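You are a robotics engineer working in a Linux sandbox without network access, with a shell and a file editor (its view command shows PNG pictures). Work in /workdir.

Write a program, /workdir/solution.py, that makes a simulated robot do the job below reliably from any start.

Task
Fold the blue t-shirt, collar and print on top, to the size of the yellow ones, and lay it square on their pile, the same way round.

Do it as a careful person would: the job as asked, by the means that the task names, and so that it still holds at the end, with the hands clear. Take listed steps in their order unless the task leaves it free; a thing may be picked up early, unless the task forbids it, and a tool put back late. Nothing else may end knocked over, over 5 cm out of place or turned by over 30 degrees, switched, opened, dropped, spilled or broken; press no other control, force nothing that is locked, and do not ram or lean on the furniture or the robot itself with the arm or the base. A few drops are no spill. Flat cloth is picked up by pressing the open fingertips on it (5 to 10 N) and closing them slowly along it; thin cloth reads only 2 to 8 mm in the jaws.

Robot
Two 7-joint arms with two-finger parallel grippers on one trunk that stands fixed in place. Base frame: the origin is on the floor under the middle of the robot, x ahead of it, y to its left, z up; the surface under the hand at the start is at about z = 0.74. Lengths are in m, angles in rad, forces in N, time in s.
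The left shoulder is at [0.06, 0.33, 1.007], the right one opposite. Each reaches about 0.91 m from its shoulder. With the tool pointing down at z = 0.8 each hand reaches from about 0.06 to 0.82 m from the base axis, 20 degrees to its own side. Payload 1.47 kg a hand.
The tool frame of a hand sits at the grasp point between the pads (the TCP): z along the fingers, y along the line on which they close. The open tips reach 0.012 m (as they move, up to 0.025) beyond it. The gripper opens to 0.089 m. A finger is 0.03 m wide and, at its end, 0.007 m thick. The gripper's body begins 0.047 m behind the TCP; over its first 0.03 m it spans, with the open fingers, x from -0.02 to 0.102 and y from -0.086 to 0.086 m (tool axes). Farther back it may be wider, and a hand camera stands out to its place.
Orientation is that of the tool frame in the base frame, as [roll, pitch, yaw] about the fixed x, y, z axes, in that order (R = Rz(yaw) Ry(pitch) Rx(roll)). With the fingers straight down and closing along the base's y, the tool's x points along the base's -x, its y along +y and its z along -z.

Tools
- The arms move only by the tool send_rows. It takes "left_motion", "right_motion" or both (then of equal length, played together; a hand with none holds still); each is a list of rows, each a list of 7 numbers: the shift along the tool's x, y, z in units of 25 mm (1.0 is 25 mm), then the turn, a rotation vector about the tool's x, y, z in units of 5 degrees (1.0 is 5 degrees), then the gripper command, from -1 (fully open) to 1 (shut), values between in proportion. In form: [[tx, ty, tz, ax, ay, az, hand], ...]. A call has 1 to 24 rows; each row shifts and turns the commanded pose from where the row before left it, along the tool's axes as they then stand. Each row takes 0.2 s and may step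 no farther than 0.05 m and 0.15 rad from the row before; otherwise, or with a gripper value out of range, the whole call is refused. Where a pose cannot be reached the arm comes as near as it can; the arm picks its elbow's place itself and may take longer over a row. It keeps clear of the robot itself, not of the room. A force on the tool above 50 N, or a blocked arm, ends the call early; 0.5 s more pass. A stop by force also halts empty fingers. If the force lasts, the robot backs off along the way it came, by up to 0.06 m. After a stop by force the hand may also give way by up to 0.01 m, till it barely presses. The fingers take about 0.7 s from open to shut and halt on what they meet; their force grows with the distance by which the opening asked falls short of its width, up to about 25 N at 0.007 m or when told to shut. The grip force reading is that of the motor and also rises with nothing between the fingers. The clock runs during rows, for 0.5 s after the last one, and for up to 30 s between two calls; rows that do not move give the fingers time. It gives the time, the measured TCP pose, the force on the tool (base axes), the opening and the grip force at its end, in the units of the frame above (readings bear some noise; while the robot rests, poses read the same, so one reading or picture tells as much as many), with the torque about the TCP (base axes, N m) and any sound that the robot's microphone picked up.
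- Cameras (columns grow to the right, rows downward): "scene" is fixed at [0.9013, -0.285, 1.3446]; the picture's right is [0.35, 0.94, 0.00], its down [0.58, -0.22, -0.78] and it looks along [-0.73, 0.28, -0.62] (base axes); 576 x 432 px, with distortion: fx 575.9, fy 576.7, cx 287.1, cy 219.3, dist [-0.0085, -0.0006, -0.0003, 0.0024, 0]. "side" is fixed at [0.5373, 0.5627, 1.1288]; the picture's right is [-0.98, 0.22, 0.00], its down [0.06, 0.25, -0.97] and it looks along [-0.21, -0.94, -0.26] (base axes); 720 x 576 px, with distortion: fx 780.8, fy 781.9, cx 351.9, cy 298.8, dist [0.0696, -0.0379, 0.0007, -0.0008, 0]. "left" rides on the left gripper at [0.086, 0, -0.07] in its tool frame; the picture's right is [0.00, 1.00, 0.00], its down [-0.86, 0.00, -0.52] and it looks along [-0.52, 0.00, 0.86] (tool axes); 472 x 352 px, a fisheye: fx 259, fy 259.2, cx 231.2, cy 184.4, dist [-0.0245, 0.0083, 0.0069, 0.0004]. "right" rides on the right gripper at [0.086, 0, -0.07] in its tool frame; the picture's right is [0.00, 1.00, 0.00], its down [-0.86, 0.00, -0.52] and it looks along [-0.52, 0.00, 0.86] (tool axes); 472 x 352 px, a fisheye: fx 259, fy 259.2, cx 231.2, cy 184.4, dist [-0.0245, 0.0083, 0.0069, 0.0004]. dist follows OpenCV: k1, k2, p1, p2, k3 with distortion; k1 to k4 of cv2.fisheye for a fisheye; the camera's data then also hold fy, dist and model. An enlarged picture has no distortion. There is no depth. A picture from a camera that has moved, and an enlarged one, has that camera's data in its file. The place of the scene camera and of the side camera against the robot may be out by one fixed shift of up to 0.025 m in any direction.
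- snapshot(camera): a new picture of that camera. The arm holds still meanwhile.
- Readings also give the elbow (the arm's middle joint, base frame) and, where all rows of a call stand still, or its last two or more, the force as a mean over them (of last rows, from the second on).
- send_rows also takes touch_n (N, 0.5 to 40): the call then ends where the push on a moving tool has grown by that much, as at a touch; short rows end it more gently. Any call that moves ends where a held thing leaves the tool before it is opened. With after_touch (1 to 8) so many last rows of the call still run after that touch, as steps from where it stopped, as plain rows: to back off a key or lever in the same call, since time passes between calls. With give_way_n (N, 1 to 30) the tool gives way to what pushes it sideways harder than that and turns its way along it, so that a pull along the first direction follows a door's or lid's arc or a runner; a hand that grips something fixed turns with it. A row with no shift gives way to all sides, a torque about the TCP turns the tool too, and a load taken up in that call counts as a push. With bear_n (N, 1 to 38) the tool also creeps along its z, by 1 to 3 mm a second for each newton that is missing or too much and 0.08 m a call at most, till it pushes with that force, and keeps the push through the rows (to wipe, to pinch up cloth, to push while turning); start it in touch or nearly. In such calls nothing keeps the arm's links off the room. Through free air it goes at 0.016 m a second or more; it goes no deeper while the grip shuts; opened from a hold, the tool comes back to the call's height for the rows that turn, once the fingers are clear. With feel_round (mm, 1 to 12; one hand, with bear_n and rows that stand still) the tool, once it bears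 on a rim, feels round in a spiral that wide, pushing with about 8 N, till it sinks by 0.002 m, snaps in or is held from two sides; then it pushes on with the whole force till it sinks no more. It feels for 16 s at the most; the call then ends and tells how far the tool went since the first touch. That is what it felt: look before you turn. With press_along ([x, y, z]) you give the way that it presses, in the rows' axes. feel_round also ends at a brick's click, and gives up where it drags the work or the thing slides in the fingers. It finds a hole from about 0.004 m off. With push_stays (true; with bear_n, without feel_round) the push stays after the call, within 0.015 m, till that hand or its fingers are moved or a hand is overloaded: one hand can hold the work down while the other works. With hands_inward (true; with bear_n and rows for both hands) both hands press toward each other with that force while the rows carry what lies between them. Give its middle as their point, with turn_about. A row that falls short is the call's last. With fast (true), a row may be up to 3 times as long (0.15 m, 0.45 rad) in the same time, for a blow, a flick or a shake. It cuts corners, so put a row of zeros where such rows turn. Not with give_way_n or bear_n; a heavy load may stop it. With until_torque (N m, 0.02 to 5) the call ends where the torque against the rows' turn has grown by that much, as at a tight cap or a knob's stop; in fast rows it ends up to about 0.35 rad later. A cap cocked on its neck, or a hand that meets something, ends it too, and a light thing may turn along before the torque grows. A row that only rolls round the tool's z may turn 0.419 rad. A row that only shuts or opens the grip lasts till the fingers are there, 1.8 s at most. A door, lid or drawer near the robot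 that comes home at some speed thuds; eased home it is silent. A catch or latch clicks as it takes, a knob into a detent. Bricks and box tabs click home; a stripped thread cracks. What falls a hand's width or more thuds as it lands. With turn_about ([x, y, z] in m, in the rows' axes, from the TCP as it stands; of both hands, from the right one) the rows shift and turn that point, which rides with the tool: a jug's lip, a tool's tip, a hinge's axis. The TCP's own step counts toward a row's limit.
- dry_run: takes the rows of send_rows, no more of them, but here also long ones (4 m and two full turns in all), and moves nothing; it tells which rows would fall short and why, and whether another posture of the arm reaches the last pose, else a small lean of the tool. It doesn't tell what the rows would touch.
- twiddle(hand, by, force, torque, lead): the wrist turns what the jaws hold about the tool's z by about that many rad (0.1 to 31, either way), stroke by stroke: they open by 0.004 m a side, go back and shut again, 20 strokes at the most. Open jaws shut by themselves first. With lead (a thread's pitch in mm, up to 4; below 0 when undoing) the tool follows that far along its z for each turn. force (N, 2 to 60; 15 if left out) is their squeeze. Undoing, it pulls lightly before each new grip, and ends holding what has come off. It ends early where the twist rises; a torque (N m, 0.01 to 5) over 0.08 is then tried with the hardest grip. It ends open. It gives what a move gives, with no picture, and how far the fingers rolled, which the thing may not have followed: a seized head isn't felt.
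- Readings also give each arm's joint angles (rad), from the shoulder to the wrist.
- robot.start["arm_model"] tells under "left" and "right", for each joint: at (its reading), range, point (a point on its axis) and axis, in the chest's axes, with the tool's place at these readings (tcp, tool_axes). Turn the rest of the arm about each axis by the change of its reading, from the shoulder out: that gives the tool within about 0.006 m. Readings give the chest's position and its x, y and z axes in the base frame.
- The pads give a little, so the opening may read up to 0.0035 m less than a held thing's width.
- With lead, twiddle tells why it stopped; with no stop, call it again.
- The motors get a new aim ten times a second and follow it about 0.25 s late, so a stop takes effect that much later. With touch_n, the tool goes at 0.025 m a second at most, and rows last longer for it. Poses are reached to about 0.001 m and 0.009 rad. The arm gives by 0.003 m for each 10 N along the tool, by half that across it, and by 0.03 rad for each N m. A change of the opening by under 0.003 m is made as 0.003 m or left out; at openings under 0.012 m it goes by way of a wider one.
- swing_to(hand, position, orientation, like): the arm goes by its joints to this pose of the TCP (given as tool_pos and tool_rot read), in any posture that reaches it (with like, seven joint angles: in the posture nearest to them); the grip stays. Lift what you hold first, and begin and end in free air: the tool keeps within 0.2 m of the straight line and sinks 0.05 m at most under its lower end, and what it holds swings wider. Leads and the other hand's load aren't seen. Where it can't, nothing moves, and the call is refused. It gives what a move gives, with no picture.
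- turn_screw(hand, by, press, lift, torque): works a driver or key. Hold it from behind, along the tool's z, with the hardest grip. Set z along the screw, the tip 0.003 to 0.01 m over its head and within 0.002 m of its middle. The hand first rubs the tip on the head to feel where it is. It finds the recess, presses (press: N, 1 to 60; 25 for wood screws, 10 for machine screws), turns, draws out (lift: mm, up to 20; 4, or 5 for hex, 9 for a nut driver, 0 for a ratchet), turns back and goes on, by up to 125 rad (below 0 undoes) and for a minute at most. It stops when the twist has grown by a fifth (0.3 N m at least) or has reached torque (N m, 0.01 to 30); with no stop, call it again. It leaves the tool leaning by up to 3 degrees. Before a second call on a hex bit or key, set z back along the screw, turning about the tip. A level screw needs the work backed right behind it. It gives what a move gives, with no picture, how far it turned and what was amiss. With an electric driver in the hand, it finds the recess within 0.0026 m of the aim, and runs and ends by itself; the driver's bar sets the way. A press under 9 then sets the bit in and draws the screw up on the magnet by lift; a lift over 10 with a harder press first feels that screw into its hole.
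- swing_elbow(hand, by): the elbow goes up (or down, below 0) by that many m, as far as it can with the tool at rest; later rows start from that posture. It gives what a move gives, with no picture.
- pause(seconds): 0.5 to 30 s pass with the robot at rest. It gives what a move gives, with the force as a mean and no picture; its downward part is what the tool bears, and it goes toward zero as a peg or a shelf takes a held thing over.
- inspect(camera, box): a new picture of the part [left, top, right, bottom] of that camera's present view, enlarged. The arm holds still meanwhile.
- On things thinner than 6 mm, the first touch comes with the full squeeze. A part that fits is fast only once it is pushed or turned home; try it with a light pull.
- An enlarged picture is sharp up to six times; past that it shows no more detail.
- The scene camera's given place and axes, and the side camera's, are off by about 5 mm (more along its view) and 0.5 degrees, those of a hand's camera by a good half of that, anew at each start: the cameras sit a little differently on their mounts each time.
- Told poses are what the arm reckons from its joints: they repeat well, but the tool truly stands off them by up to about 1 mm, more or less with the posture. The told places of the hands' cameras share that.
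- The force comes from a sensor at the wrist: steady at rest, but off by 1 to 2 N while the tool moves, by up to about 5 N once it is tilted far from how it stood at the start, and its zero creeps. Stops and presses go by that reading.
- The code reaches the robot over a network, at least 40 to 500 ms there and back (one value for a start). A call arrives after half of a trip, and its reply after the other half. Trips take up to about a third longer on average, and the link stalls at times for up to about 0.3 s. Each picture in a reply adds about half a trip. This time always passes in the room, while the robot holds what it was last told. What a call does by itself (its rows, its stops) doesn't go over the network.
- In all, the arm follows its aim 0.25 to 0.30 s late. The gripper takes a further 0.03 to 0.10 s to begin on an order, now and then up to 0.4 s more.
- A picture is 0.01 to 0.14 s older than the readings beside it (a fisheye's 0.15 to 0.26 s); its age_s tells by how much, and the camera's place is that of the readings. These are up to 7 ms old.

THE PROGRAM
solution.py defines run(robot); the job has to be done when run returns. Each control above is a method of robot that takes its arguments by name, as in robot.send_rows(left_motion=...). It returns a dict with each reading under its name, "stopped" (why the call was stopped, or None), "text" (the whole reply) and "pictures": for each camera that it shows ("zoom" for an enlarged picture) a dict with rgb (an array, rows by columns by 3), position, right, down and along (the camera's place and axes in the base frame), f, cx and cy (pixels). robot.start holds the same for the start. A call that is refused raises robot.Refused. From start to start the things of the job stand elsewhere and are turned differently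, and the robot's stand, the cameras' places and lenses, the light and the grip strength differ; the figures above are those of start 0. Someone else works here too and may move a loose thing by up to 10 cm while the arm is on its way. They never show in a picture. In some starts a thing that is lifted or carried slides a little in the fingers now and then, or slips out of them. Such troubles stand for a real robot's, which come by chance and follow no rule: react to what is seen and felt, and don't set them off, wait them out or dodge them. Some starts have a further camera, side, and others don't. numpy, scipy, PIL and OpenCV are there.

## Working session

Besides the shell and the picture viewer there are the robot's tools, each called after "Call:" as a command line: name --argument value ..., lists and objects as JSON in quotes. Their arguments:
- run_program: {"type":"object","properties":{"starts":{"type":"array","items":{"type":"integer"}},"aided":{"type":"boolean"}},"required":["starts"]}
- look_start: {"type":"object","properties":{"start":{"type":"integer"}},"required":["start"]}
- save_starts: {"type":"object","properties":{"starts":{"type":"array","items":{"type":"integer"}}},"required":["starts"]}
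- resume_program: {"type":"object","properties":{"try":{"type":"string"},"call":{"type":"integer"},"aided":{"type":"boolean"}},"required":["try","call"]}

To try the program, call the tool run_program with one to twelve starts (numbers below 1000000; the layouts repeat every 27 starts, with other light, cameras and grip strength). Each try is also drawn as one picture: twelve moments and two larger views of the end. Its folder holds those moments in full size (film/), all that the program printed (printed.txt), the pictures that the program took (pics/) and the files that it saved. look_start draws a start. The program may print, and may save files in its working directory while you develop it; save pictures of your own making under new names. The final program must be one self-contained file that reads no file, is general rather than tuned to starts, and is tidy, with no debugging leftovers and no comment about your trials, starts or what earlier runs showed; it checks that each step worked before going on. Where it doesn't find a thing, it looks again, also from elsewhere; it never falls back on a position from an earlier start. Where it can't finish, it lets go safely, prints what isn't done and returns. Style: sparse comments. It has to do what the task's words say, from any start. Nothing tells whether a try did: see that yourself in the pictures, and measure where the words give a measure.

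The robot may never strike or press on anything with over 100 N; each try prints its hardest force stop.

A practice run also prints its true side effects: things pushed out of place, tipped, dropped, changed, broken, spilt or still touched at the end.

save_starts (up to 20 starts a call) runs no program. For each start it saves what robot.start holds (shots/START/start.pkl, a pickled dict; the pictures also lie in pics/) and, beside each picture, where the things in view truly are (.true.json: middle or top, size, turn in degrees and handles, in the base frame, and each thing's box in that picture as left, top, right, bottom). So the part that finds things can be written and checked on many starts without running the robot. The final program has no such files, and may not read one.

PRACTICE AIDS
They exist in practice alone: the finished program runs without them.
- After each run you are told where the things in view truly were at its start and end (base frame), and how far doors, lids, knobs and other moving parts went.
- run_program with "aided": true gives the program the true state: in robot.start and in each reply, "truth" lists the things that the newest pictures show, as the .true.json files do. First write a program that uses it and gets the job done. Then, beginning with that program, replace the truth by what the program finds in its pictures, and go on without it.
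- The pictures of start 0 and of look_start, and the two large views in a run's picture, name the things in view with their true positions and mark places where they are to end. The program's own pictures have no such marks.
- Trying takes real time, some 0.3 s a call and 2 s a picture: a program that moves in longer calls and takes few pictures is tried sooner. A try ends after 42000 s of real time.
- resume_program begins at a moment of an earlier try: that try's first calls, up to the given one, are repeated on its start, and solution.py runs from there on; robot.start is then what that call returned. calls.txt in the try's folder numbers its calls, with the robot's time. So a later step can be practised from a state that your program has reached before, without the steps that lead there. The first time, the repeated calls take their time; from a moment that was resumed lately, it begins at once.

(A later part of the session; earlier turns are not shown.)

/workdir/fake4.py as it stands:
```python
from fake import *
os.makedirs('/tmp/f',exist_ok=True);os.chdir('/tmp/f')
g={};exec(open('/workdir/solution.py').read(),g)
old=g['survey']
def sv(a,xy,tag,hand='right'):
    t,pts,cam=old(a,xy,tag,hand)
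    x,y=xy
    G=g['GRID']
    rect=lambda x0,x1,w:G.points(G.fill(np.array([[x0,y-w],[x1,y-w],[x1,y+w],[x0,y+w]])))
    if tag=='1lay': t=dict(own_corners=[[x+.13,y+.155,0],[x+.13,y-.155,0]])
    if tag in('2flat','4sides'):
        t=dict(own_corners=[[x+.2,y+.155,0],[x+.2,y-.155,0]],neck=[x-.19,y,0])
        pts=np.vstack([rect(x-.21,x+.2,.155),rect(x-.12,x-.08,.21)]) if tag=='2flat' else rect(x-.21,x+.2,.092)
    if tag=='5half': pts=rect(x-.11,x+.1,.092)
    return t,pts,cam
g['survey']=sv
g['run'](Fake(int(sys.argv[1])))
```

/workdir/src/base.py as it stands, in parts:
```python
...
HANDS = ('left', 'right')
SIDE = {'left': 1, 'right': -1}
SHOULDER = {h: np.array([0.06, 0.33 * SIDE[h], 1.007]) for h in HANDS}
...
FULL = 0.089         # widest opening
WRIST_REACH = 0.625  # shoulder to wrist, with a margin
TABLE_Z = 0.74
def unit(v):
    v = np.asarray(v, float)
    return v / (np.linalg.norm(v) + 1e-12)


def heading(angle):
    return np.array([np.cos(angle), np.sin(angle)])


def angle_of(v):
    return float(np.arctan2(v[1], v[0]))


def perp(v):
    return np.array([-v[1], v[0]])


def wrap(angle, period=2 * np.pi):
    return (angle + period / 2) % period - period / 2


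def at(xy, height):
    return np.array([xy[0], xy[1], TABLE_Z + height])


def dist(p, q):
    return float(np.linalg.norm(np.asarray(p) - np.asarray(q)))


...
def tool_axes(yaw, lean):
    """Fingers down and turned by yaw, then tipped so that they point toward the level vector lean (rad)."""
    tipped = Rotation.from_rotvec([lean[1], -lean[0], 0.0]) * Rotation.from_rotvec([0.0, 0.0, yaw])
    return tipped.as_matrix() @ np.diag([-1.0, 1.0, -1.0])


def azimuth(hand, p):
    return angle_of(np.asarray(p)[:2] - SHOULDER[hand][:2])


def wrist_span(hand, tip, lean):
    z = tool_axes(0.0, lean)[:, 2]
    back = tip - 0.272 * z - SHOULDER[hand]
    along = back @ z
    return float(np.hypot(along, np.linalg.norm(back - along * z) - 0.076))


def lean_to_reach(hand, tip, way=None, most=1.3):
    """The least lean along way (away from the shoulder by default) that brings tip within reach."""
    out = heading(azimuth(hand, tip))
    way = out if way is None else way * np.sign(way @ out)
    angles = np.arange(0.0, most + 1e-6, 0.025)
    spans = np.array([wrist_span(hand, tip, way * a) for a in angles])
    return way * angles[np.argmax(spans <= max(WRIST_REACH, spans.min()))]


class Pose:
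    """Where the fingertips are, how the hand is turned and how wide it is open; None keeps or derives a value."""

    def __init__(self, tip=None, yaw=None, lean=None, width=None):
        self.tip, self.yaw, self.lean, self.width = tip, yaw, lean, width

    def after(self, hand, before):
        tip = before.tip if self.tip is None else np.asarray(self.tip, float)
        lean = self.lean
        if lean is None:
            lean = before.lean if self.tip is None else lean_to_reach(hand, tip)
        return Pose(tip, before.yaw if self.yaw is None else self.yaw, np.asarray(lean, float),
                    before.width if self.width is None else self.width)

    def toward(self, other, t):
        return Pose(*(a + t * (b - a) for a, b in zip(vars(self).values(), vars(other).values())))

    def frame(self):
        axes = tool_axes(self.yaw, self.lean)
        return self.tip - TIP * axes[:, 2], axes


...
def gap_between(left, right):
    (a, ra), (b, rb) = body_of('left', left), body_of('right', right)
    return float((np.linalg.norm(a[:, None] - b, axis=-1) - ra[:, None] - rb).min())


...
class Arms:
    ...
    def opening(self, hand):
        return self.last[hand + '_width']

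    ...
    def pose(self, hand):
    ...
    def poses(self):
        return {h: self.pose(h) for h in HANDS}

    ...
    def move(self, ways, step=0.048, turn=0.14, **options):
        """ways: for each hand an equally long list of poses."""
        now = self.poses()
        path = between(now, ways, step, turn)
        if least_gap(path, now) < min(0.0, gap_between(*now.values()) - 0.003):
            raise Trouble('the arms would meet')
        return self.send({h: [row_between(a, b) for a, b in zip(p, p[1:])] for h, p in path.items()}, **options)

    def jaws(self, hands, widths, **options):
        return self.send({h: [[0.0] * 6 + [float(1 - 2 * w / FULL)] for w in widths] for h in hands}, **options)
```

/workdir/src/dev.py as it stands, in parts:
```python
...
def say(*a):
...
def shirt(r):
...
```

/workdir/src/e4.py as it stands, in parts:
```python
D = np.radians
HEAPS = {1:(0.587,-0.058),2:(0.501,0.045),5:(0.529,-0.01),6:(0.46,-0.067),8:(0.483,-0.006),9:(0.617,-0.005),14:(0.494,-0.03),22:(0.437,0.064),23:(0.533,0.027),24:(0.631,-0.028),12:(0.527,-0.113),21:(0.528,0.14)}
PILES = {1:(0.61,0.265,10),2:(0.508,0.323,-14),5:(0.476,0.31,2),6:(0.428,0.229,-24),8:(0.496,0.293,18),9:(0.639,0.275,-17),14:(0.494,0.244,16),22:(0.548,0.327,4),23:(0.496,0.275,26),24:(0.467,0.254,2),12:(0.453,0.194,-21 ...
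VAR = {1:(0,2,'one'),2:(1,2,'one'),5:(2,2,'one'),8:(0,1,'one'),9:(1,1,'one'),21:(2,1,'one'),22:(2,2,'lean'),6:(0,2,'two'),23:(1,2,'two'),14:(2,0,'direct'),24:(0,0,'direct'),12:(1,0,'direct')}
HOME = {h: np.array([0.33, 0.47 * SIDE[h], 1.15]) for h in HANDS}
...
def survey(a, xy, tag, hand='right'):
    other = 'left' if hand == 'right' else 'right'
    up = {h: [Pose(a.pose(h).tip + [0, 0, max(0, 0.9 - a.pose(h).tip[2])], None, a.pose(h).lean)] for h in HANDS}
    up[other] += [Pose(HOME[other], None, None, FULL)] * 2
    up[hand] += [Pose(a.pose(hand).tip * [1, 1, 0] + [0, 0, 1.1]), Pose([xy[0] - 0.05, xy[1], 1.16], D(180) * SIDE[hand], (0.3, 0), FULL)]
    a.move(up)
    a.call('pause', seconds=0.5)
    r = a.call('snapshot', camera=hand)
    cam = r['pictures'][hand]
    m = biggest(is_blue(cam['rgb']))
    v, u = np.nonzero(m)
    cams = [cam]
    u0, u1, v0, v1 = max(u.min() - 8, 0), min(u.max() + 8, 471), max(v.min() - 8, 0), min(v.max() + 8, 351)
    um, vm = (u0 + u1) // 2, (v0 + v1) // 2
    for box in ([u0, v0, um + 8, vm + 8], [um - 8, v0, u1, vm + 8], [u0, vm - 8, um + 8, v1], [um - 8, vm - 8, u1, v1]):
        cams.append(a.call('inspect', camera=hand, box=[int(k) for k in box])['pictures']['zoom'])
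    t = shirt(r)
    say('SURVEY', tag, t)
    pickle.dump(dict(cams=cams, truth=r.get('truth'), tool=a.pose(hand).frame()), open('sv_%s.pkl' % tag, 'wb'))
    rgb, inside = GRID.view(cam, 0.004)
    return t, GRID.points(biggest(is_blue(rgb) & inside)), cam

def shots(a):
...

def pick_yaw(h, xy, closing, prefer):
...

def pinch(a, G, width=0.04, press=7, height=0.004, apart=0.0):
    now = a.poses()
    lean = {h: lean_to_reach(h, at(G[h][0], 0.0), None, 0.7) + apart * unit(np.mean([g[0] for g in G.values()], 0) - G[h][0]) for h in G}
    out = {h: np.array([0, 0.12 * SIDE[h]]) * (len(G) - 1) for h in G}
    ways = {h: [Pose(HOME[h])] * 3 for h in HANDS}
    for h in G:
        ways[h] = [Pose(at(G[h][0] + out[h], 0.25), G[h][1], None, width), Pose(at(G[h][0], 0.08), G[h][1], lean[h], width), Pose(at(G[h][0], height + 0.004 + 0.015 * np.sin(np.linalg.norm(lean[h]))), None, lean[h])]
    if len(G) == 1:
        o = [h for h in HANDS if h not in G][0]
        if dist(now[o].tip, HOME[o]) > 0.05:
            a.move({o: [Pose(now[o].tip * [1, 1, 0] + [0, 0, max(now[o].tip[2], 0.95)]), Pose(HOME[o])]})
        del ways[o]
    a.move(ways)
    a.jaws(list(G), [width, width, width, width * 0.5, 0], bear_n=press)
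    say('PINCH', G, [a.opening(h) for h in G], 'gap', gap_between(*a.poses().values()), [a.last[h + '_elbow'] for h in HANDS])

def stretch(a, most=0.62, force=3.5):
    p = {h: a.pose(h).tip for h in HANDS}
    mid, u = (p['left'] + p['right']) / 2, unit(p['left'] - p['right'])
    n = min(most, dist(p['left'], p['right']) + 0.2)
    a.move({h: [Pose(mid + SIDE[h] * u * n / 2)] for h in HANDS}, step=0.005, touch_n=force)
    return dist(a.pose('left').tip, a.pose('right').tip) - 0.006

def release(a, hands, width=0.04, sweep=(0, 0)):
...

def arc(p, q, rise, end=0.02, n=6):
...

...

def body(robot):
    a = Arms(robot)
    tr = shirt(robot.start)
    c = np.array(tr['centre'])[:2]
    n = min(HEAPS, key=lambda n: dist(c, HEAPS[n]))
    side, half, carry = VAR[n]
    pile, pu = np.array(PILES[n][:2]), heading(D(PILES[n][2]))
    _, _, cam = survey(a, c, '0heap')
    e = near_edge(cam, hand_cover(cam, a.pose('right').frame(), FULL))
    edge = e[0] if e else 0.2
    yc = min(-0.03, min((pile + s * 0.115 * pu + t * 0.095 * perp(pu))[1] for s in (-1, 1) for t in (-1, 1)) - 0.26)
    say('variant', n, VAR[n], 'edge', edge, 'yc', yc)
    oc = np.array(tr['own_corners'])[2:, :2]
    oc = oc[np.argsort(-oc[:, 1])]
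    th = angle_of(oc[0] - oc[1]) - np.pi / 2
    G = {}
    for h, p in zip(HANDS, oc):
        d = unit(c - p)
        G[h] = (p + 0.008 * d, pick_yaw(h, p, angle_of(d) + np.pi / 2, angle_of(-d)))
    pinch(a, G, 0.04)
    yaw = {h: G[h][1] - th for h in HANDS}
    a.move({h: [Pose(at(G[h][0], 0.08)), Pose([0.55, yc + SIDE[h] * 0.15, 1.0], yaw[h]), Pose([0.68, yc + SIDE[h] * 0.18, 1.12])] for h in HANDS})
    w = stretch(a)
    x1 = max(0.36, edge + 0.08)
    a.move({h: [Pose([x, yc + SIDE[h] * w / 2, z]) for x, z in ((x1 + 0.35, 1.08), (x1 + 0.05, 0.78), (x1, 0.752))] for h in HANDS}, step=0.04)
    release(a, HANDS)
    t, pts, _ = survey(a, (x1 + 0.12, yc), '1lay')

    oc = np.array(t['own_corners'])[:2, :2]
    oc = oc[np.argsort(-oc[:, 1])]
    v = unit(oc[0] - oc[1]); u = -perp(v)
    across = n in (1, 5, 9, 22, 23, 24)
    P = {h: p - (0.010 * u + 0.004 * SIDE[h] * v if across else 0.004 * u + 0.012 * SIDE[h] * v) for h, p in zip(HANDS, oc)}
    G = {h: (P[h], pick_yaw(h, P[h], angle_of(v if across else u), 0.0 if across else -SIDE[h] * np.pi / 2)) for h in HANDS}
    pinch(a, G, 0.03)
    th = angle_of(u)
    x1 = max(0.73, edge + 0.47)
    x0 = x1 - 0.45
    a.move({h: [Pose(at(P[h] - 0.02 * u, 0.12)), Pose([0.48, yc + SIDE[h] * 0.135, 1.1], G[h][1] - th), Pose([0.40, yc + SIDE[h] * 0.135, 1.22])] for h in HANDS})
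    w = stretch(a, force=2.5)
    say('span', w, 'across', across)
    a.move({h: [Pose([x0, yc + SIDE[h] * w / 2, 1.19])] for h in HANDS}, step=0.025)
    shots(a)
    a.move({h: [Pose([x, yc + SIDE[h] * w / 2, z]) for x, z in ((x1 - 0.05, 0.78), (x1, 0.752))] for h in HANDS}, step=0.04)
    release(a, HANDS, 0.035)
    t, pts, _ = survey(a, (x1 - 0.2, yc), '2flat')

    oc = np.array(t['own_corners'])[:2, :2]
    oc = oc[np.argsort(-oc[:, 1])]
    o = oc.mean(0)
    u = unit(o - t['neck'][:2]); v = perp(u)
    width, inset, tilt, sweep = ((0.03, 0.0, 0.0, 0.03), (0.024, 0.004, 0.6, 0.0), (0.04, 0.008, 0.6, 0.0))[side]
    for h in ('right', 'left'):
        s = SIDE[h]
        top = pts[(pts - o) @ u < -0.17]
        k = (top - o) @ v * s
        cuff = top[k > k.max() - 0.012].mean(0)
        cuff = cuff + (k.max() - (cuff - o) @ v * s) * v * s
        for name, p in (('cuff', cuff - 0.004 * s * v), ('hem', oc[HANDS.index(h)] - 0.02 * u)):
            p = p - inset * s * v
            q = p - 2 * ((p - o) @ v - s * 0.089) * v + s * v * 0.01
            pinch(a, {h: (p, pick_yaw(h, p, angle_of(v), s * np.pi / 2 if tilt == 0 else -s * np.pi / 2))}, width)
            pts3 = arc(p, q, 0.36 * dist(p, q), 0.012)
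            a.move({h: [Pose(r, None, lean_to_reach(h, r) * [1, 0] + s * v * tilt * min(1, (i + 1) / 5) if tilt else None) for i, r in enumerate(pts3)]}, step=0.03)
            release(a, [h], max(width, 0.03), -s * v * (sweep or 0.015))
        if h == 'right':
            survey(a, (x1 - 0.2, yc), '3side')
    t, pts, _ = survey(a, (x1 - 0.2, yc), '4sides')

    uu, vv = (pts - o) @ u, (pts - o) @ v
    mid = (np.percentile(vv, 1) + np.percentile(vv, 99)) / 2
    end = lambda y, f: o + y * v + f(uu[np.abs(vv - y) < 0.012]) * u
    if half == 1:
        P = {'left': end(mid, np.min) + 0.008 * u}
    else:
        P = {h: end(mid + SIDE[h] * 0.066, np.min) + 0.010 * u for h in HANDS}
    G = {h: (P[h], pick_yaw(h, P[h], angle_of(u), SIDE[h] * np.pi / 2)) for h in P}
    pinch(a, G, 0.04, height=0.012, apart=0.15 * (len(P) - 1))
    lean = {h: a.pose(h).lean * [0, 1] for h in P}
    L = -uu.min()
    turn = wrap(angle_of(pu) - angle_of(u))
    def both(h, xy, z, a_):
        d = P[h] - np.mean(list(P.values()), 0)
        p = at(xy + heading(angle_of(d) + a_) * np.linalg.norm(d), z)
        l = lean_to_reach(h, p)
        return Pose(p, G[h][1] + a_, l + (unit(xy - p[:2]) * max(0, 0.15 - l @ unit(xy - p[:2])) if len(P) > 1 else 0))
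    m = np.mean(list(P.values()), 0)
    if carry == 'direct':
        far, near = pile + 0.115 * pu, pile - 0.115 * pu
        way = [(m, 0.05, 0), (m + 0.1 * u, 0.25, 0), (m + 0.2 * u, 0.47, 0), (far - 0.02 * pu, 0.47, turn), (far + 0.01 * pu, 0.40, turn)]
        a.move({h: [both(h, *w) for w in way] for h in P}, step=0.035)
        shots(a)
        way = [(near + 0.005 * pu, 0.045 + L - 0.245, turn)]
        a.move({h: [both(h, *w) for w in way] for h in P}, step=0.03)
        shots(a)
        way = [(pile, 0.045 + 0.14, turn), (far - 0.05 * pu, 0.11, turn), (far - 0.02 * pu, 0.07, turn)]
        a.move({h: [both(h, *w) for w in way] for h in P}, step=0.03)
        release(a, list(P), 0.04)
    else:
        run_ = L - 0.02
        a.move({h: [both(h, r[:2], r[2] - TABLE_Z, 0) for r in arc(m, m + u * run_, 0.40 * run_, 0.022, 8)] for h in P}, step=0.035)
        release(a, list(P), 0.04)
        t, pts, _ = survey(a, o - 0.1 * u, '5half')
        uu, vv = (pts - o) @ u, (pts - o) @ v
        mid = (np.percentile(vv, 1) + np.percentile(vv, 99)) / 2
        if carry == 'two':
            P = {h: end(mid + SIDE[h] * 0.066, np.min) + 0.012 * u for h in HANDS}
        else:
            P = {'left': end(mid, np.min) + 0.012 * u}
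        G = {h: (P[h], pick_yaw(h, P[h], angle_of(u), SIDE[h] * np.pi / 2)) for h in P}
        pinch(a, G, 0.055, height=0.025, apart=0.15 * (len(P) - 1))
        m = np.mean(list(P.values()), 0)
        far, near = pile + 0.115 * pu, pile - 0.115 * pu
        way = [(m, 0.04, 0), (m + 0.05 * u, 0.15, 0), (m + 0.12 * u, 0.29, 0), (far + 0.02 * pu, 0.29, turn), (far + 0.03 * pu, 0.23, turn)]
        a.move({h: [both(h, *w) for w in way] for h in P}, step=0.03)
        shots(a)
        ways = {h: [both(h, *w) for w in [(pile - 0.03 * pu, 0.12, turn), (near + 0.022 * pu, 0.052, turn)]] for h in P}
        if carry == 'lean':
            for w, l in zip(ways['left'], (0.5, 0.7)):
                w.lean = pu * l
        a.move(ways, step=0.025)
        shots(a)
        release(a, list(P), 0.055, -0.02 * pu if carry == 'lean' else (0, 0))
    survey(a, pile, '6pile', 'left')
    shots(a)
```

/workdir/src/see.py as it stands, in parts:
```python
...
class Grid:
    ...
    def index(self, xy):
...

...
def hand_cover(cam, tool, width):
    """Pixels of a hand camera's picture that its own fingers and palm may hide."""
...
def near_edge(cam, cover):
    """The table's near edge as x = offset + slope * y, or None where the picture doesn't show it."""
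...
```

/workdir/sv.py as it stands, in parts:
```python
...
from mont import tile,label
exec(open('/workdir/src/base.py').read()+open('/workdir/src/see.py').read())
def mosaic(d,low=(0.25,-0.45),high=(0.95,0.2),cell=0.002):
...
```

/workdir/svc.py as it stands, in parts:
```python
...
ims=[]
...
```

```bash
cd /workdir && python3 - <<'EOF'
import re
s=open('src/base.py').read()
old=s[s.index('def lean_to_reach'):s.index('class Pose')]
new='''def lean_to_reach(hand, tip, lean=(0.0, 0.0), way=None):
    """That lean, with the least added along way (away from the shoulder by default) that brings tip within reach."""
    out = heading(azimuth(hand, tip))
    way = out if way is None else way * np.sign(way @ out)
    best = None
    for more in np.arange(0.0, 1.3, 0.025):
        tried = np.asarray(lean, float) + more * way
        span = wrist_span(hand, tip, tried)
        if best is not None and span > best[0]:
            break
        best = span, tried
        if span <= WRIST_REACH:
            break
    return best[1]


'''
s=s.replace(old,new)
old=s[s.index('    def after(self'):s.index('    def toward')]
new='''    def after(self, hand, before):
        tip = before.tip if self.tip is None else np.asarray(self.tip, float)
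        lean = self.lean
        if lean is None:
            lean = before.lean if self.tip is None else (0.0, 0.0)
        return Pose(tip, before.yaw if self.yaw is None else self.yaw, lean_to_reach(hand, tip, lean),
                    before.width if self.width is None else self.width)

'''
s=s.replace(old,new)
old=s[s.index('def wrist_span'):s.index('def lean_to_reach')]
new='''def wrist_span(hand, tip, lean):
    tilt = np.linalg.norm(lean)
    z = np.array([*(unit(lean) * np.sin(tilt)), -np.cos(tilt)])
    back = tip - 0.272 * z - SHOULDER[hand]
    along = back @ z
    return float(np.hypot(along, np.linalg.norm(back - along * z) - 0.076))


'''
s=s.replace(old,new)
open('src/base.py','w').write(s)

e=open('src/e4.py').read()
head=e[:e.index('def body(robot)')]
head=head.replace(head[head.index('VAR ='):head.index('HOME =')],"VAR = {1:(0,2,0,0),2:(1,2,1,0),5:(2,2,2,0),8:(0,1,0,0),9:(1,1,1,0),21:(2,1,2,0),22:(2,2,0,0),6:(0,2,1,0),23:(1,2,2,1),14:(2,2,1,1),24:(0,2,2,1),12:(1,2,0,1)}\n")
old=head[head.index('def pinch'):head.index('def stretch')]
new='''def pinch(a, G, width=0.04, press=7, height=0.005, apart=0.0):
    now = a.poses()
    lean = {h: lean_to_reach(h, at(G[h][0], 0.02), apart * unit(np.mean([g[0] for g in G.values()], 0) - G[h][0]), heading(G[h][1]) if abs(np.cos(G[h][1] - azimuth(h, G[h][0]))) > 0.6 else None) for h in G}
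    out = {h: np.array([0, 0.12 * SIDE[h]]) * (len(G) - 1) for h in G}
    ways = {}
    for h in G:
        ax = tool_axes(G[h][1], lean[h])
        low = abs(ax[2, 0]) * 0.015 + abs(ax[2, 1]) * (width / 2 + 0.005)
        ways[h] = [Pose(at(G[h][0] + out[h], 0.2), G[h][1], None, width), Pose(at(G[h][0], 0.06), G[h][1], lean[h], width), Pose(at(G[h][0], height + low + 0.01), None, lean[h]), Pose(at(G[h][0], height + low), None, lean[h])]
    if len(G) == 1:
        o = [h for h in HANDS if h not in G][0]
        if dist(now[o].tip, HOME[o]) > 0.05:
            a.move({o: [Pose(now[o].tip * [1, 1, 0] + [0, 0, max(now[o].tip[2], 0.95)]), Pose(HOME[o])]})
    a.move(ways)
    a.jaws(list(G), [width] * 4 + [width * 0.5, 0], bear_n=press)
    say('PINCH', G, [a.opening(h) for h in G], 'gap', gap_between(*a.poses().values()), [a.last[h + '_elbow'] for h in HANDS])

'''
head=head.replace(old,new)
head=head.replace("Pose(a.pose(h).tip + [0, 0, max(0, 0.9 - a.pose(h).tip[2])], None, a.pose(h).lean)","Pose(a.pose(h).tip + [0, 0, max(0, 0.9 - a.pose(h).tip[2])])")
head=head.replace("Pose(a.pose(hand).tip * [1, 1, 0] + [0, 0, 1.1]), ","Pose([*(0.5 * a.pose(hand).tip[:2] + 0.5 * np.array(xy)), 1.05]), ")
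body='''def body(robot):
    a = Arms(robot)
    tr = shirt(robot.start)
    c = np.array(tr['centre'])[:2]
    n = min(HEAPS, key=lambda n: dist(c, HEAPS[n]))
    side, half, carry, rock = VAR[n]
    pile, pu = np.array(PILES[n][:2]), heading(D(PILES[n][2]))
    _, _, cam = survey(a, c, '0heap')
    e = near_edge(cam, hand_cover(cam, a.pose('right').frame(), FULL))
    edge = e[0] if e else 0.2
    yc = min(-0.03, min((pile + s * 0.115 * pu + t * 0.095 * perp(pu))[1] for s in (-1, 1) for t in (-1, 1)) - 0.27)
    say('variant', n, VAR[n], 'edge', edge, 'yc', yc)
    oc = np.array(tr['own_corners'])[2:, :2]
    oc = oc[np.argsort(-oc[:, 1])]
    th = angle_of(oc[0] - oc[1]) - np.pi / 2
    G = {}
    for h, p in zip(HANDS, oc):
        d = unit(c - p)
        G[h] = (p + 0.008 * d, pick_yaw(h, p, angle_of(d) + np.pi / 2, angle_of(-d)))
    pinch(a, G, 0.04)
    yaw = {h: G[h][1] - th for h in HANDS}
    a.move({h: [Pose(at(G[h][0], 0.08)), Pose([0.55, yc + SIDE[h] * 0.15, 1.0], yaw[h]), Pose([0.68 if rock else 0.42, yc + SIDE[h] * 0.18, 1.12])] for h in HANDS})
    w = stretch(a)
    if rock:
        x1 = max(0.36, edge + 0.08)
        way = ((x1 + 0.35, 1.08), (x1 + 0.05, 0.78), (x1, 0.752))
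    else:
        x1 = max(0.65, edge + 0.36)
        way = ((x1 - 0.35, 1.08), (x1 - 0.05, 0.78), (x1, 0.752))
    a.move({h: [Pose([x, yc + SIDE[h] * w / 2, z]) for x, z in way] for h in HANDS}, step=0.04)
    release(a, HANDS)
    t, pts, _ = survey(a, (x1 + (0.12 if rock else -0.12), yc), '1lay')

    oc = np.array(t['own_corners'])[:2, :2]
    oc = oc[np.argsort(-oc[:, 1])]
    v = unit(oc[0] - oc[1]); u = -perp(v)
    out = u if rock else -u
    P = {h: p - (0.010 * out + 0.004 * SIDE[h] * v) for h, p in zip(HANDS, oc)}
    G = {h: (P[h], pick_yaw(h, P[h], angle_of(v), 0.0)) for h in HANDS}
    pinch(a, G, 0.03)
    th = angle_of(u)
    x1 = max(0.73, edge + 0.47)
    x0 = x1 - 0.45
    a.move({h: [Pose(at(P[h] - 0.04 * out, 0.12)), Pose([0.5, yc + SIDE[h] * 0.135, 1.1], G[h][1] - th), Pose([0.6 if rock else 0.5, yc + SIDE[h] * 0.135, 1.22])] for h in HANDS})
    w = stretch(a, force=2.5)
    say('span', w)
    if rock:
        a.move({h: [Pose([x, yc + SIDE[h] * w / 2, z]) for x, z in ((0.62, 1.19), (0.31, 0.91), (0.5, 1.15), (0.5, 1.22))] for h in HANDS}, step=0.04)
    a.move({h: [Pose([x0, yc + SIDE[h] * w / 2, 1.2])] for h in HANDS}, step=0.025)
    shots(a)
    a.move({h: [Pose([x, yc + SIDE[h] * w / 2, z]) for x, z in ((x1 - 0.05, 0.78), (x1, 0.752))] for h in HANDS}, step=0.04)
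    release(a, HANDS, 0.035)
    t, pts, _ = survey(a, (x1 - 0.2, yc), '2flat')

    oc = np.array(t['own_corners'])[:2, :2]
    oc = oc[np.argsort(-oc[:, 1])]
    o = oc.mean(0)
    u = unit(o - t['neck'][:2]); v = perp(u)
    width, inset, sweep = ((0.03, 0.0, 0.03), (0.024, 0.003, 0.02), (0.036, 0.004, 0.0))[side]
    for name in ('hem', 'cuff'):
        for h in ('right', 'left'):
            s = SIDE[h]
            top = pts[(pts - o) @ u < -0.2] if name == 'cuff' else pts[np.abs((pts - o) @ u + 0.025) < 0.01]
            k = (top - o) @ v * s
            p = top[k > k.max() - 0.008].mean(0)
            p = p + (k.max() - (p - o) @ v * s) * v * s
            p = p - (inset + 0.004 * (name == 'cuff')) * s * v
            q = p - 2 * ((p - o) @ v - s * 0.089) * v + s * v * 0.012
            pinch(a, {h: (p, pick_yaw(h, p, angle_of(v), 0.0))}, width)
            a.move({h: [Pose(r) for r in arc(p, q, 0.36 * dist(p, q), 0.012)]}, step=0.03)
            release(a, [h], max(width, 0.03), -s * v * sweep)
        t, pts, _ = survey(a, (x1 - 0.2, yc), '3hem' if name == 'hem' else '4sides')

    uu, vv = (pts - o) @ u, (pts - o) @ v
    mid = (np.percentile(vv[uu < -0.3], 1) + np.percentile(vv[uu < -0.3], 99)) / 2
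    end = lambda y, f: o + y * v + f(uu[np.abs(vv - y) < 0.012]) * u
    if half == 1:
        P = {'left': end(mid, np.min) + 0.008 * u}
    else:
        P = {h: end(mid + SIDE[h] * 0.07, np.min) + 0.010 * u for h in HANDS}
    G = {h: (P[h], pick_yaw(h, P[h], angle_of(u), SIDE[h] * np.pi / 2)) for h in P}
    pinch(a, G, 0.04, apart=0.15 * (len(P) - 1))
    L = -uu.min()
    turn = wrap(angle_of(pu) - angle_of(u))
    def both(h, xy, z, a_):
        d = P[h] - np.mean(list(P.values()), 0)
        p = at(xy + heading(angle_of(d) + a_) * np.linalg.norm(d), z)
        return Pose(p, G[h][1] + a_, unit(xy - p[:2]) * 0.15 * (len(P) - 1))
    m = np.mean(list(P.values()), 0)
    run_ = -2 * ((m - o) @ u + (L - 0.02) / 2) - 0.02
    way = arc(m, m + u * run_, 0.40 * run_, 0.022, 8)
    a.move({h: [both(h, r[:2], r[2] - TABLE_Z, 0) for r in way[:4]] for h in P}, step=0.035)
    shots(a)
    a.move({h: [both(h, r[:2], r[2] - TABLE_Z, 0) for r in way[4:]] for h in P}, step=0.035)
    release(a, list(P), 0.04, 0.015 * u)
    t, pts, _ = survey(a, o - 0.1 * u, '5half')
    shots(a)
    uu, vv = (pts - o) @ u, (pts - o) @ v
    mid = (np.percentile(vv, 1) + np.percentile(vv, 99)) / 2
    width, inset = ((0.055, 0.012), (0.07, 0.022), (0.05, 0.010))[carry]
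    P = {'left': end(mid, np.min) + inset * u}
    G = {h: (P[h], pick_yaw(h, P[h], angle_of(u), SIDE[h] * np.pi / 2)) for h in P}
    pinch(a, G, width, height=0.007)
    shots(a)
    m = P['left']
    far, near = pile + 0.115 * pu, pile - 0.115 * pu
    way = [(m, 0.04, 0), (m + 0.05 * u, 0.15, 0), (m + 0.12 * u, 0.29, 0), (far + 0.02 * pu, 0.29, turn), (far + 0.03 * pu, 0.23, turn)]
    a.move({h: [both(h, *w) for w in way] for h in P}, step=0.03)
    shots(a)
    ways = {h: [both(h, *w) for w in [(pile - 0.03 * pu, 0.12, turn), (near + 0.015 * pu, 0.052, turn)]] for h in P}
    if carry == 2:
        for w, l in zip(ways['left'], (0.5, 0.7)):
            w.lean = pu * l
    a.move(ways, step=0.025)
    shots(a)
    release(a, list(P), width, -0.02 * pu if carry == 2 else (0, 0))
    survey(a, pile, '6pile', 'left')
    shots(a)
'''
open('src/e5.py','w').write(head+body)
f=open('fake4.py').read().replace("('2flat','4sides')","('2flat','3hem','4sides')").replace("if tag=='2flat' else","if tag!='4sides' else")
open('fake4.py','w').write(f)
EOF
cat src/base.py src/see.py src/dev.py src/e5.py > solution.py; for n in 1 2 6 8 14 22 12 21 23 24 9 5; do python3 fake4.py $n 2>&1 | tail -5; grep -c . /tmp/f/log.txt; grep -o 'gap [-0-9.]\{5\}' /tmp/f/log.txt | tr '\n' ' '; done
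```

```text
78
gap 0.036 gap 0.178 gap 0.494 gap 0.412 gap 0.423 gap 0.360 gap 0.019 gap 0.327 78
gap 0.036 gap 0.178 gap 0.457 gap 0.425 gap 0.404 gap 0.373 gap 0.019 gap 0.326 77
gap 0.035 gap 0.178 gap 0.492 gap 0.389 gap 0.428 gap 0.339 gap 0.019 gap 0.283 78
gap 0.036 gap 0.178 gap 0.469 gap 0.416 gap 0.412 gap 0.363 gap 0.263 gap 0.315 79
gap 0.035 gap 0.177 gap 0.500 gap 0.399 gap 0.429 gap 0.349 gap 0.019 gap 0.326 77
gap 0.035 gap 0.177 gap 0.451 gap 0.429 gap 0.400 gap 0.378 gap 0.019 gap 0.329 77
gap 0.036 gap 0.177 gap 0.501 gap 0.376 gap 0.435 gap 0.327 gap 0.019 gap 0.269 78
gap 0.036 gap 0.177 gap 0.446 gap 0.432 gap 0.397 gap 0.382 gap 0.299 gap 0.333 80
gap 0.035 gap 0.178 gap 0.477 gap 0.404 gap 0.417 gap 0.353 gap 0.019 gap 0.307 78
gap 0.035 gap 0.177 gap 0.493 gap 0.413 gap 0.422 gap 0.362 gap 0.019 gap 0.327 79
gap 0.068 gap 0.177 gap 0.492 gap 0.411 gap 0.423 gap 0.359 gap 0.264 gap 0.332 77
gap 0.036 gap 0.178 gap 0.455 gap 0.426 gap 0.403 gap 0.375 gap 0.019 gap 0.325 
```

Call:
run_program --starts '[1,2,5,6,8,9,12,14,21,22,23,24]' --aided true

```text
start 1: the program ran to its end; ended at 232 s after 110 calls; force stops 0; side effects: none; picture: runs/007_start1/film.png
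truly, at the start (base frame, m): blue t-shirt middle [0.587, -0.058, 0.772], its own corners (two of the hem, then the upper outer ends) [[0.509, -0.073, 0.741], [0.58, -0.055, 0.741], [0.649, -0.149, 0.741], [0.522, 0.011, 0.741]], the middle of its top edge [0.673, -0.07, 0.745], 21% lying open; folded yellow t-shirt middle [0.61, 0.265, 0.771], turned -80.0 degrees; folded yellow t-shirt middle [0.621, 0.277, 0.75], turned -83.0 degrees
truly, at the end (base frame, m): blue t-shirt middle [0.59, 0.256, 0.798], its own corners (two of the hem, then the upper outer ends) [[0.751, 0.357, 0.785], [0.746, 0.256, 0.785], [0.53, 0.259, 0.798], [0.531, 0.23, 0.797]], the middle of its top edge [0.623, 0.218, 0.805], 26% lying open; folded yellow t-shirt middle [0.61, 0.265, 0.771], turned -80.0 degrees; folded yellow t-shirt middle [0.621, 0.277, 0.75], turned -83.0 degrees

start 2: the program ran to its end; ended at 186 s after 77 calls; force stops 0; side effects: none; picture: runs/007_start2/film.png
truly, at the start (base frame, m): blue t-shirt middle [0.501, 0.045, 0.772], its own corners (two of the hem, then the upper outer ends) [[0.422, 0.044, 0.741], [0.495, 0.049, 0.741], [0.546, -0.056, 0.741], [0.45, 0.125, 0.741]], the middle of its top edge [0.584, 0.019, 0.745], 21% lying open; folded yellow t-shirt middle [0.508, 0.323, 0.771], turned -104.0 degrees; folded yellow t-shirt middle [0.517, 0.323, 0.75], turned -106.0 degrees
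truly, at the end (base frame, m): blue t-shirt middle [0.626, -0.068, 0.756], its own corners (two of the hem, then the upper outer ends) [[0.746, -0.024, 0.748], [0.747, -0.104, 0.748], [0.597, -0.043, 0.753], [0.58, -0.072, 0.748]], the middle of its top edge [0.662, -0.121, 0.775], 28% lying open; folded yellow t-shirt middle [0.508, 0.323, 0.771], turned -104.0 degrees; folded yellow t-shirt middle [0.517, 0.323, 0.75], turned -106.0 degrees
9, in body
    t, pts, _ = survey(a, o - 0.1 * u, '5half')
                ~~~~~~^^^^^^^^^^^^^^^^^^^^^^^^^
  File "solution.py", line 366, in survey
    a.move(up)
    ~~~~~~^^^^
  File "solution.py", line 203, in move
    raise Trouble('the arms would meet')
<run_path>.Trouble: the arms would meet

start 5: the program ran to its end; ended at 246 s after 110 calls; force stops 0; side effects: none; picture: runs/007_start5/film.png
truly, at the start (base frame, m): blue t-shirt middle [0.529, -0.01, 0.772], its own corners (two of the hem, then the upper outer ends) [[0.45, -0.004, 0.741], [0.523, -0.005, 0.741], [0.565, -0.115, 0.741], [0.486, 0.074, 0.741]], the middle of its top edge [0.609, -0.044, 0.745], 20% lying open; folded yellow t-shirt middle [0.476, 0.31, 0.771], turned -88.0 degrees; folded yellow t-shirt middle [0.487, 0.315, 0.75], turned -90.0 degrees
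truly, at the end (base frame, m): blue t-shirt middle [0.475, 0.307, 0.799], its own corners (two of the hem, then the upper outer ends) [[0.601, 0.358, 0.813], [0.593, 0.266, 0.79], [0.59, 0.233, 0.779], [0.418, 0.292, 0.801]], the middle of its top edge [0.531, 0.3, 0.822], 26% lying open; folded yellow t-shirt middle [0.476, 0.31, 0.771], turned -88.0 degrees; folded yellow t-shirt middle [0.487, 0.315, 0.75], turned -90.0 degrees

start 6: the program ran to its end; ended at 210 s after 109 calls; force stops 0; side effects: none; picture: runs/007_start6/film.png
truly, at the start (base frame, m): blue t-shirt middle [0.46, -0.067, 0.772], its own corners (two of the hem, then the upper outer ends) [[0.383, -0.049, 0.741], [0.455, -0.062, 0.741], [0.481, -0.175, 0.741], [0.429, 0.022, 0.741]], the middle of its top edge [0.535, -0.112, 0.745], 21% lying open; folded yellow t-shirt middle [0.428, 0.229, 0.771], turned -114.0 degrees; folded yellow t-shirt middle [0.437, 0.234, 0.75], turned -117.0 degrees
truly, at the end (base frame, m): blue t-shirt middle [0.404, 0.243, 0.797], its own corners (two of the hem, then the upper outer ends) [[0.579, 0.278, 0.759], [0.547, 0.147, 0.76], [0.349, 0.272, 0.796], [0.346, 0.256, 0.788]], the middle of its top edge [0.412, 0.196, 0.809], 31% lying open; folded yellow t-shirt middle [0.427, 0.229, 0.771], turned -114.0 degrees; folded yellow t-shirt middle [0.437, 0.234, 0.75], turned -117.0 degrees

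start 8: the program ran to its end; ended at 259 s after 110 calls; force stops 0; side effects: none; picture: runs/007_start8/film.png
truly, at the start (base frame, m): blue t-shirt middle [0.483, -0.006, 0.772], its own corners (two of the hem, then the upper outer ends) [[0.405, -0.016, 0.741], [0.476, -0.003, 0.741], [0.539, -0.102, 0.741], [0.424, 0.067, 0.741]], the middle of its top edge [0.568, -0.024, 0.745], 20% lying open; folded yellow t-shirt middle [0.496, 0.293, 0.771], turned -72.0 degrees; folded yellow t-shirt middle [0.505, 0.304, 0.75], turned -74.0 degrees
truly, at the end (base frame, m): blue t-shirt middle [0.468, 0.28, 0.799], its own corners (two of the hem, then the upper outer ends) [[0.618, 0.37, 0.802], [0.64, 0.263, 0.789], [0.412, 0.278, 0.799], [0.41, 0.259, 0.789]], the middle of its top edge [0.51, 0.286, 0.811], 27% lying open; folded yellow t-shirt middle [0.496, 0.293, 0.771], turned -72.0 degrees; folded yellow t-shirt middle [0.505, 0.304, 0.75], turned -74.0 degrees

start 9: the program ran to its end; ended at 237 s after 111 calls; force stops 0; side effects: none; picture: runs/007_start9/film.png
truly, at the start (base frame, m): blue t-shirt middle [0.617, -0.005, 0.772], its own corners (two of the hem, then the upper outer ends) [[0.541, 0.019, 0.741], [0.612, 0.001, 0.741], [0.629, -0.115, 0.741], [0.593, 0.086, 0.741]], the middle of its top edge [0.688, -0.056, 0.745], 20% lying open; folded yellow t-shirt middle [0.639, 0.275, 0.771], turned -107.0 degrees; folded yellow t-shirt middle [0.648, 0.277, 0.75], turned -110.0 degrees
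truly, at the end (base frame, m): blue t-shirt middle [0.592, 0.29, 0.799], its own corners (two of the hem, then the upper outer ends) [[0.759, 0.275, 0.791], [0.716, 0.202, 0.825], [0.542, 0.315, 0.816], [0.535, 0.286, 0.799]], the middle of its top edge [0.626, 0.281, 0.812], 27% lying open; folded yellow t-shirt middle [0.639, 0.275, 0.771], turned -107.0 degrees; folded yellow t-shirt middle [0.648, 0.277, 0.75], turned -110.0 degrees

start 12: the program ran to its end; ended at 238 s after 110 calls; force stops 0; side effects: none; picture: runs/007_start12/film.png
truly, at the start (base frame, m): blue t-shirt middle [0.527, -0.113, 0.772], its own corners (two of the hem, then the upper outer ends) [[0.45, -0.094, 0.741], [0.521, -0.107, 0.741], [0.545, -0.222, 0.741], [0.497, -0.023, 0.741]], the middle of its top edge [0.6, -0.159, 0.745], 21% lying open; folded yellow t-shirt middle [0.453, 0.194, 0.771], turned -111.0 degrees; folded yellow t-shirt middle [0.463, 0.197, 0.75], turned -113.0 degrees
truly, at the end (base frame, m): blue t-shirt middle [0.454, 0.197, 0.797], its own corners (two of the hem, then the upper outer ends) [[0.574, 0.235, 0.778], [0.563, 0.139, 0.77], [0.52, 0.07, 0.752], [0.473, 0.21, 0.827]], the middle of its top edge [0.446, 0.122, 0.809], 29% lying open; folded yellow t-shirt middle [0.453, 0.194, 0.771], turned -111.0 degrees; folded yellow t-shirt middle [0.463, 0.197, 0.75], turned -113.0 degrees

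start 14: the program ran to its end; ended at 250 s after 112 calls; force stops 0; side effects: none; picture: runs/007_start14/film.png
truly, at the start (base frame, m): blue t-shirt middle [0.494, -0.03, 0.772], its own corners (two of the hem, then the upper outer ends) [[0.421, -0.061, 0.741], [0.486, -0.029, 0.741], [0.573, -0.106, 0.741], [0.416, 0.024, 0.741]], the middle of its top edge [0.58, -0.023, 0.745], 21% lying open; folded yellow t-shirt middle [0.494, 0.244, 0.771], turned -74.0 degrees; folded yellow t-shirt middle [0.503, 0.256, 0.75], turned -76.0 degrees
truly, at the end (base frame, m): blue t-shirt middle [0.481, 0.225, 0.796], its own corners (two of the hem, then the upper outer ends) [[0.489, 0.317, 0.786], [0.629, 0.231, 0.765], [0.63, 0.226, 0.784], [0.452, 0.249, 0.796]], the middle of its top edge [0.51, 0.171, 0.794], 30% lying open; folded yellow t-shirt middle [0.493, 0.244, 0.771], turned -74.0 degrees; folded yellow t-shirt middle [0.503, 0.256, 0.75], turned -76.0 degrees

start 21: the program ran to its end; ended at 239 s after 111 calls; force stops 0; side effects: none; picture: runs/007_start21/film.png
truly, at the start (base frame, m): blue t-shirt middle [0.528, 0.14, 0.772], its own corners (two of the hem, then the upper outer ends) [[0.452, 0.117, 0.741], [0.52, 0.142, 0.741], [0.599, 0.055, 0.741], [0.457, 0.202, 0.741]], the middle of its top edge [0.615, 0.137, 0.745], 21% lying open; folded yellow t-shirt middle [0.56, 0.383, 0.771], turned -101.0 degrees; folded yellow t-shirt middle [0.57, 0.381, 0.75], turned -103.0 degrees
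truly, at the end (base frame, m): blue t-shirt middle [0.533, 0.392, 0.799], its own corners (two of the hem, then the upper outer ends) [[0.714, 0.434, 0.753], [0.683, 0.332, 0.801], [0.485, 0.388, 0.801], [0.457, 0.408, 0.795]], the middle of its top edge [0.595, 0.376, 0.803], 29% lying open; folded yellow t-shirt middle [0.56, 0.383, 0.771], turned -101.0 degrees; folded yellow t-shirt middle [0.57, 0.381, 0.75], turned -103.0 degrees

start 22: the program ran to its end; ended at 225 s after 109 calls; force stops 0; side effects: none; picture: runs/007_start22/film.png
truly, at the start (base frame, m): blue t-shirt middle [0.437, 0.064, 0.772], its own corners (two of the hem, then the upper outer ends) [[0.359, 0.048, 0.741], [0.429, 0.066, 0.741], [0.5, -0.026, 0.741], [0.371, 0.132, 0.741]], the middle of its top edge [0.523, 0.054, 0.745], 21% lying open; folded yellow t-shirt middle [0.548, 0.327, 0.771], turned -86.0 degrees; folded yellow t-shirt middle [0.559, 0.333, 0.75], turned -89.0 degrees
truly, at the end (base frame, m): blue t-shirt middle [0.523, 0.325, 0.798], its own corners (two of the hem, then the upper outer ends) [[0.67, 0.364, 0.788], [0.662, 0.279, 0.801], [0.47, 0.338, 0.799], [0.484, 0.303, 0.792]], the middle of its top edge [0.605, 0.324, 0.819], 27% lying open; folded yellow t-shirt middle [0.548, 0.327, 0.771], turned -86.0 degrees; folded yellow t-shirt middle [0.559, 0.333, 0.75], turned -89.0 degrees

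start 23: the program ran to its end; ended at 217 s after 110 calls; force stops 0; side effects: none; picture: runs/007_start23/film.png
truly, at the start (base frame, m): blue t-shirt middle [0.533, 0.027, 0.772], its own corners (two of the hem, then the upper outer ends) [[0.462, -0.007, 0.741], [0.526, 0.028, 0.741], [0.616, -0.045, 0.741], [0.453, 0.077, 0.741]], the middle of its top edge [0.619, 0.038, 0.745], 21% lying open; folded yellow t-shirt middle [0.496, 0.275, 0.771], turned -64.0 degrees; folded yellow t-shirt middle [0.503, 0.28, 0.75], turned -66.0 degrees
truly, at the end (base frame, m): blue t-shirt middle [0.532, 0.298, 0.791], its own corners (two of the hem, then the upper outer ends) [[0.596, 0.293, 0.783], [0.623, 0.369, 0.755], [0.674, 0.289, 0.748], [0.473, 0.352, 0.809]], the middle of its top edge [0.558, 0.278, 0.823], 28% lying open; folded yellow t-shirt middle [0.496, 0.275, 0.771], turned -64.0 degrees; folded yellow t-shirt middle [0.503, 0.28, 0.75], turned -66.0 degrees

start 24: the program ran to its end; ended at 165 s after 77 calls; force stops 0; side effects: none; picture: runs/007_start24/film.png
truly, at the start (base frame, m): blue t-shirt middle [0.631, -0.028, 0.772], its own corners (two of the hem, then the upper outer ends) [[0.552, -0.02, 0.741], [0.625, -0.023, 0.741], [0.665, -0.133, 0.741], [0.589, 0.056, 0.741]], the middle of its top edge [0.711, -0.063, 0.745], 20% lying open; folded yellow t-shirt middle [0.467, 0.254, 0.771], turned -88.0 degrees; folded yellow t-shirt middle [0.477, 0.259, 0.75], turned -90.0 degrees
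truly, at the end (base frame, m): blue t-shirt middle [0.648, -0.14, 0.756], its own corners (two of the hem, then the upper outer ends) [[0.785, -0.042, 0.748], [0.763, -0.13, 0.756], [0.662, -0.187, 0.756], [0.636, -0.1, 0.771]], the middle of its top edge [0.674, -0.206, 0.774], 32% lying open; folded yellow t-shirt middle [0.467, 0.254, 0.771], turned -88.0 degrees; folded yellow t-shirt middle [0.477, 0.259, 0.75], turned -90.0 degrees
9, in body
    t, pts, _ = survey(a, o - 0.1 * u, '5half')
                ~~~~~~^^^^^^^^^^^^^^^^^^^^^^^^^
  File "solution.py", line 366, in survey
    a.move(up)
    ~~~~~~^^^^
  File "solution.py", line 203, in move
    raise Trouble('the arms would meet')
<run_path>.Trouble: the arms would meet
```

```bash
cd /workdir && python3 svc.py 007 1,2,5,6,8,9 0.0016 0.26 0.27 0 6 1 2 3 4 5 6 && cp v/a.png v/b.png && python3 svc.py 007 12,14,21,22,23,24 0.0016 0.26 0.27 0 6 1 2 3 4 5 6
```

```text
(no output)
```

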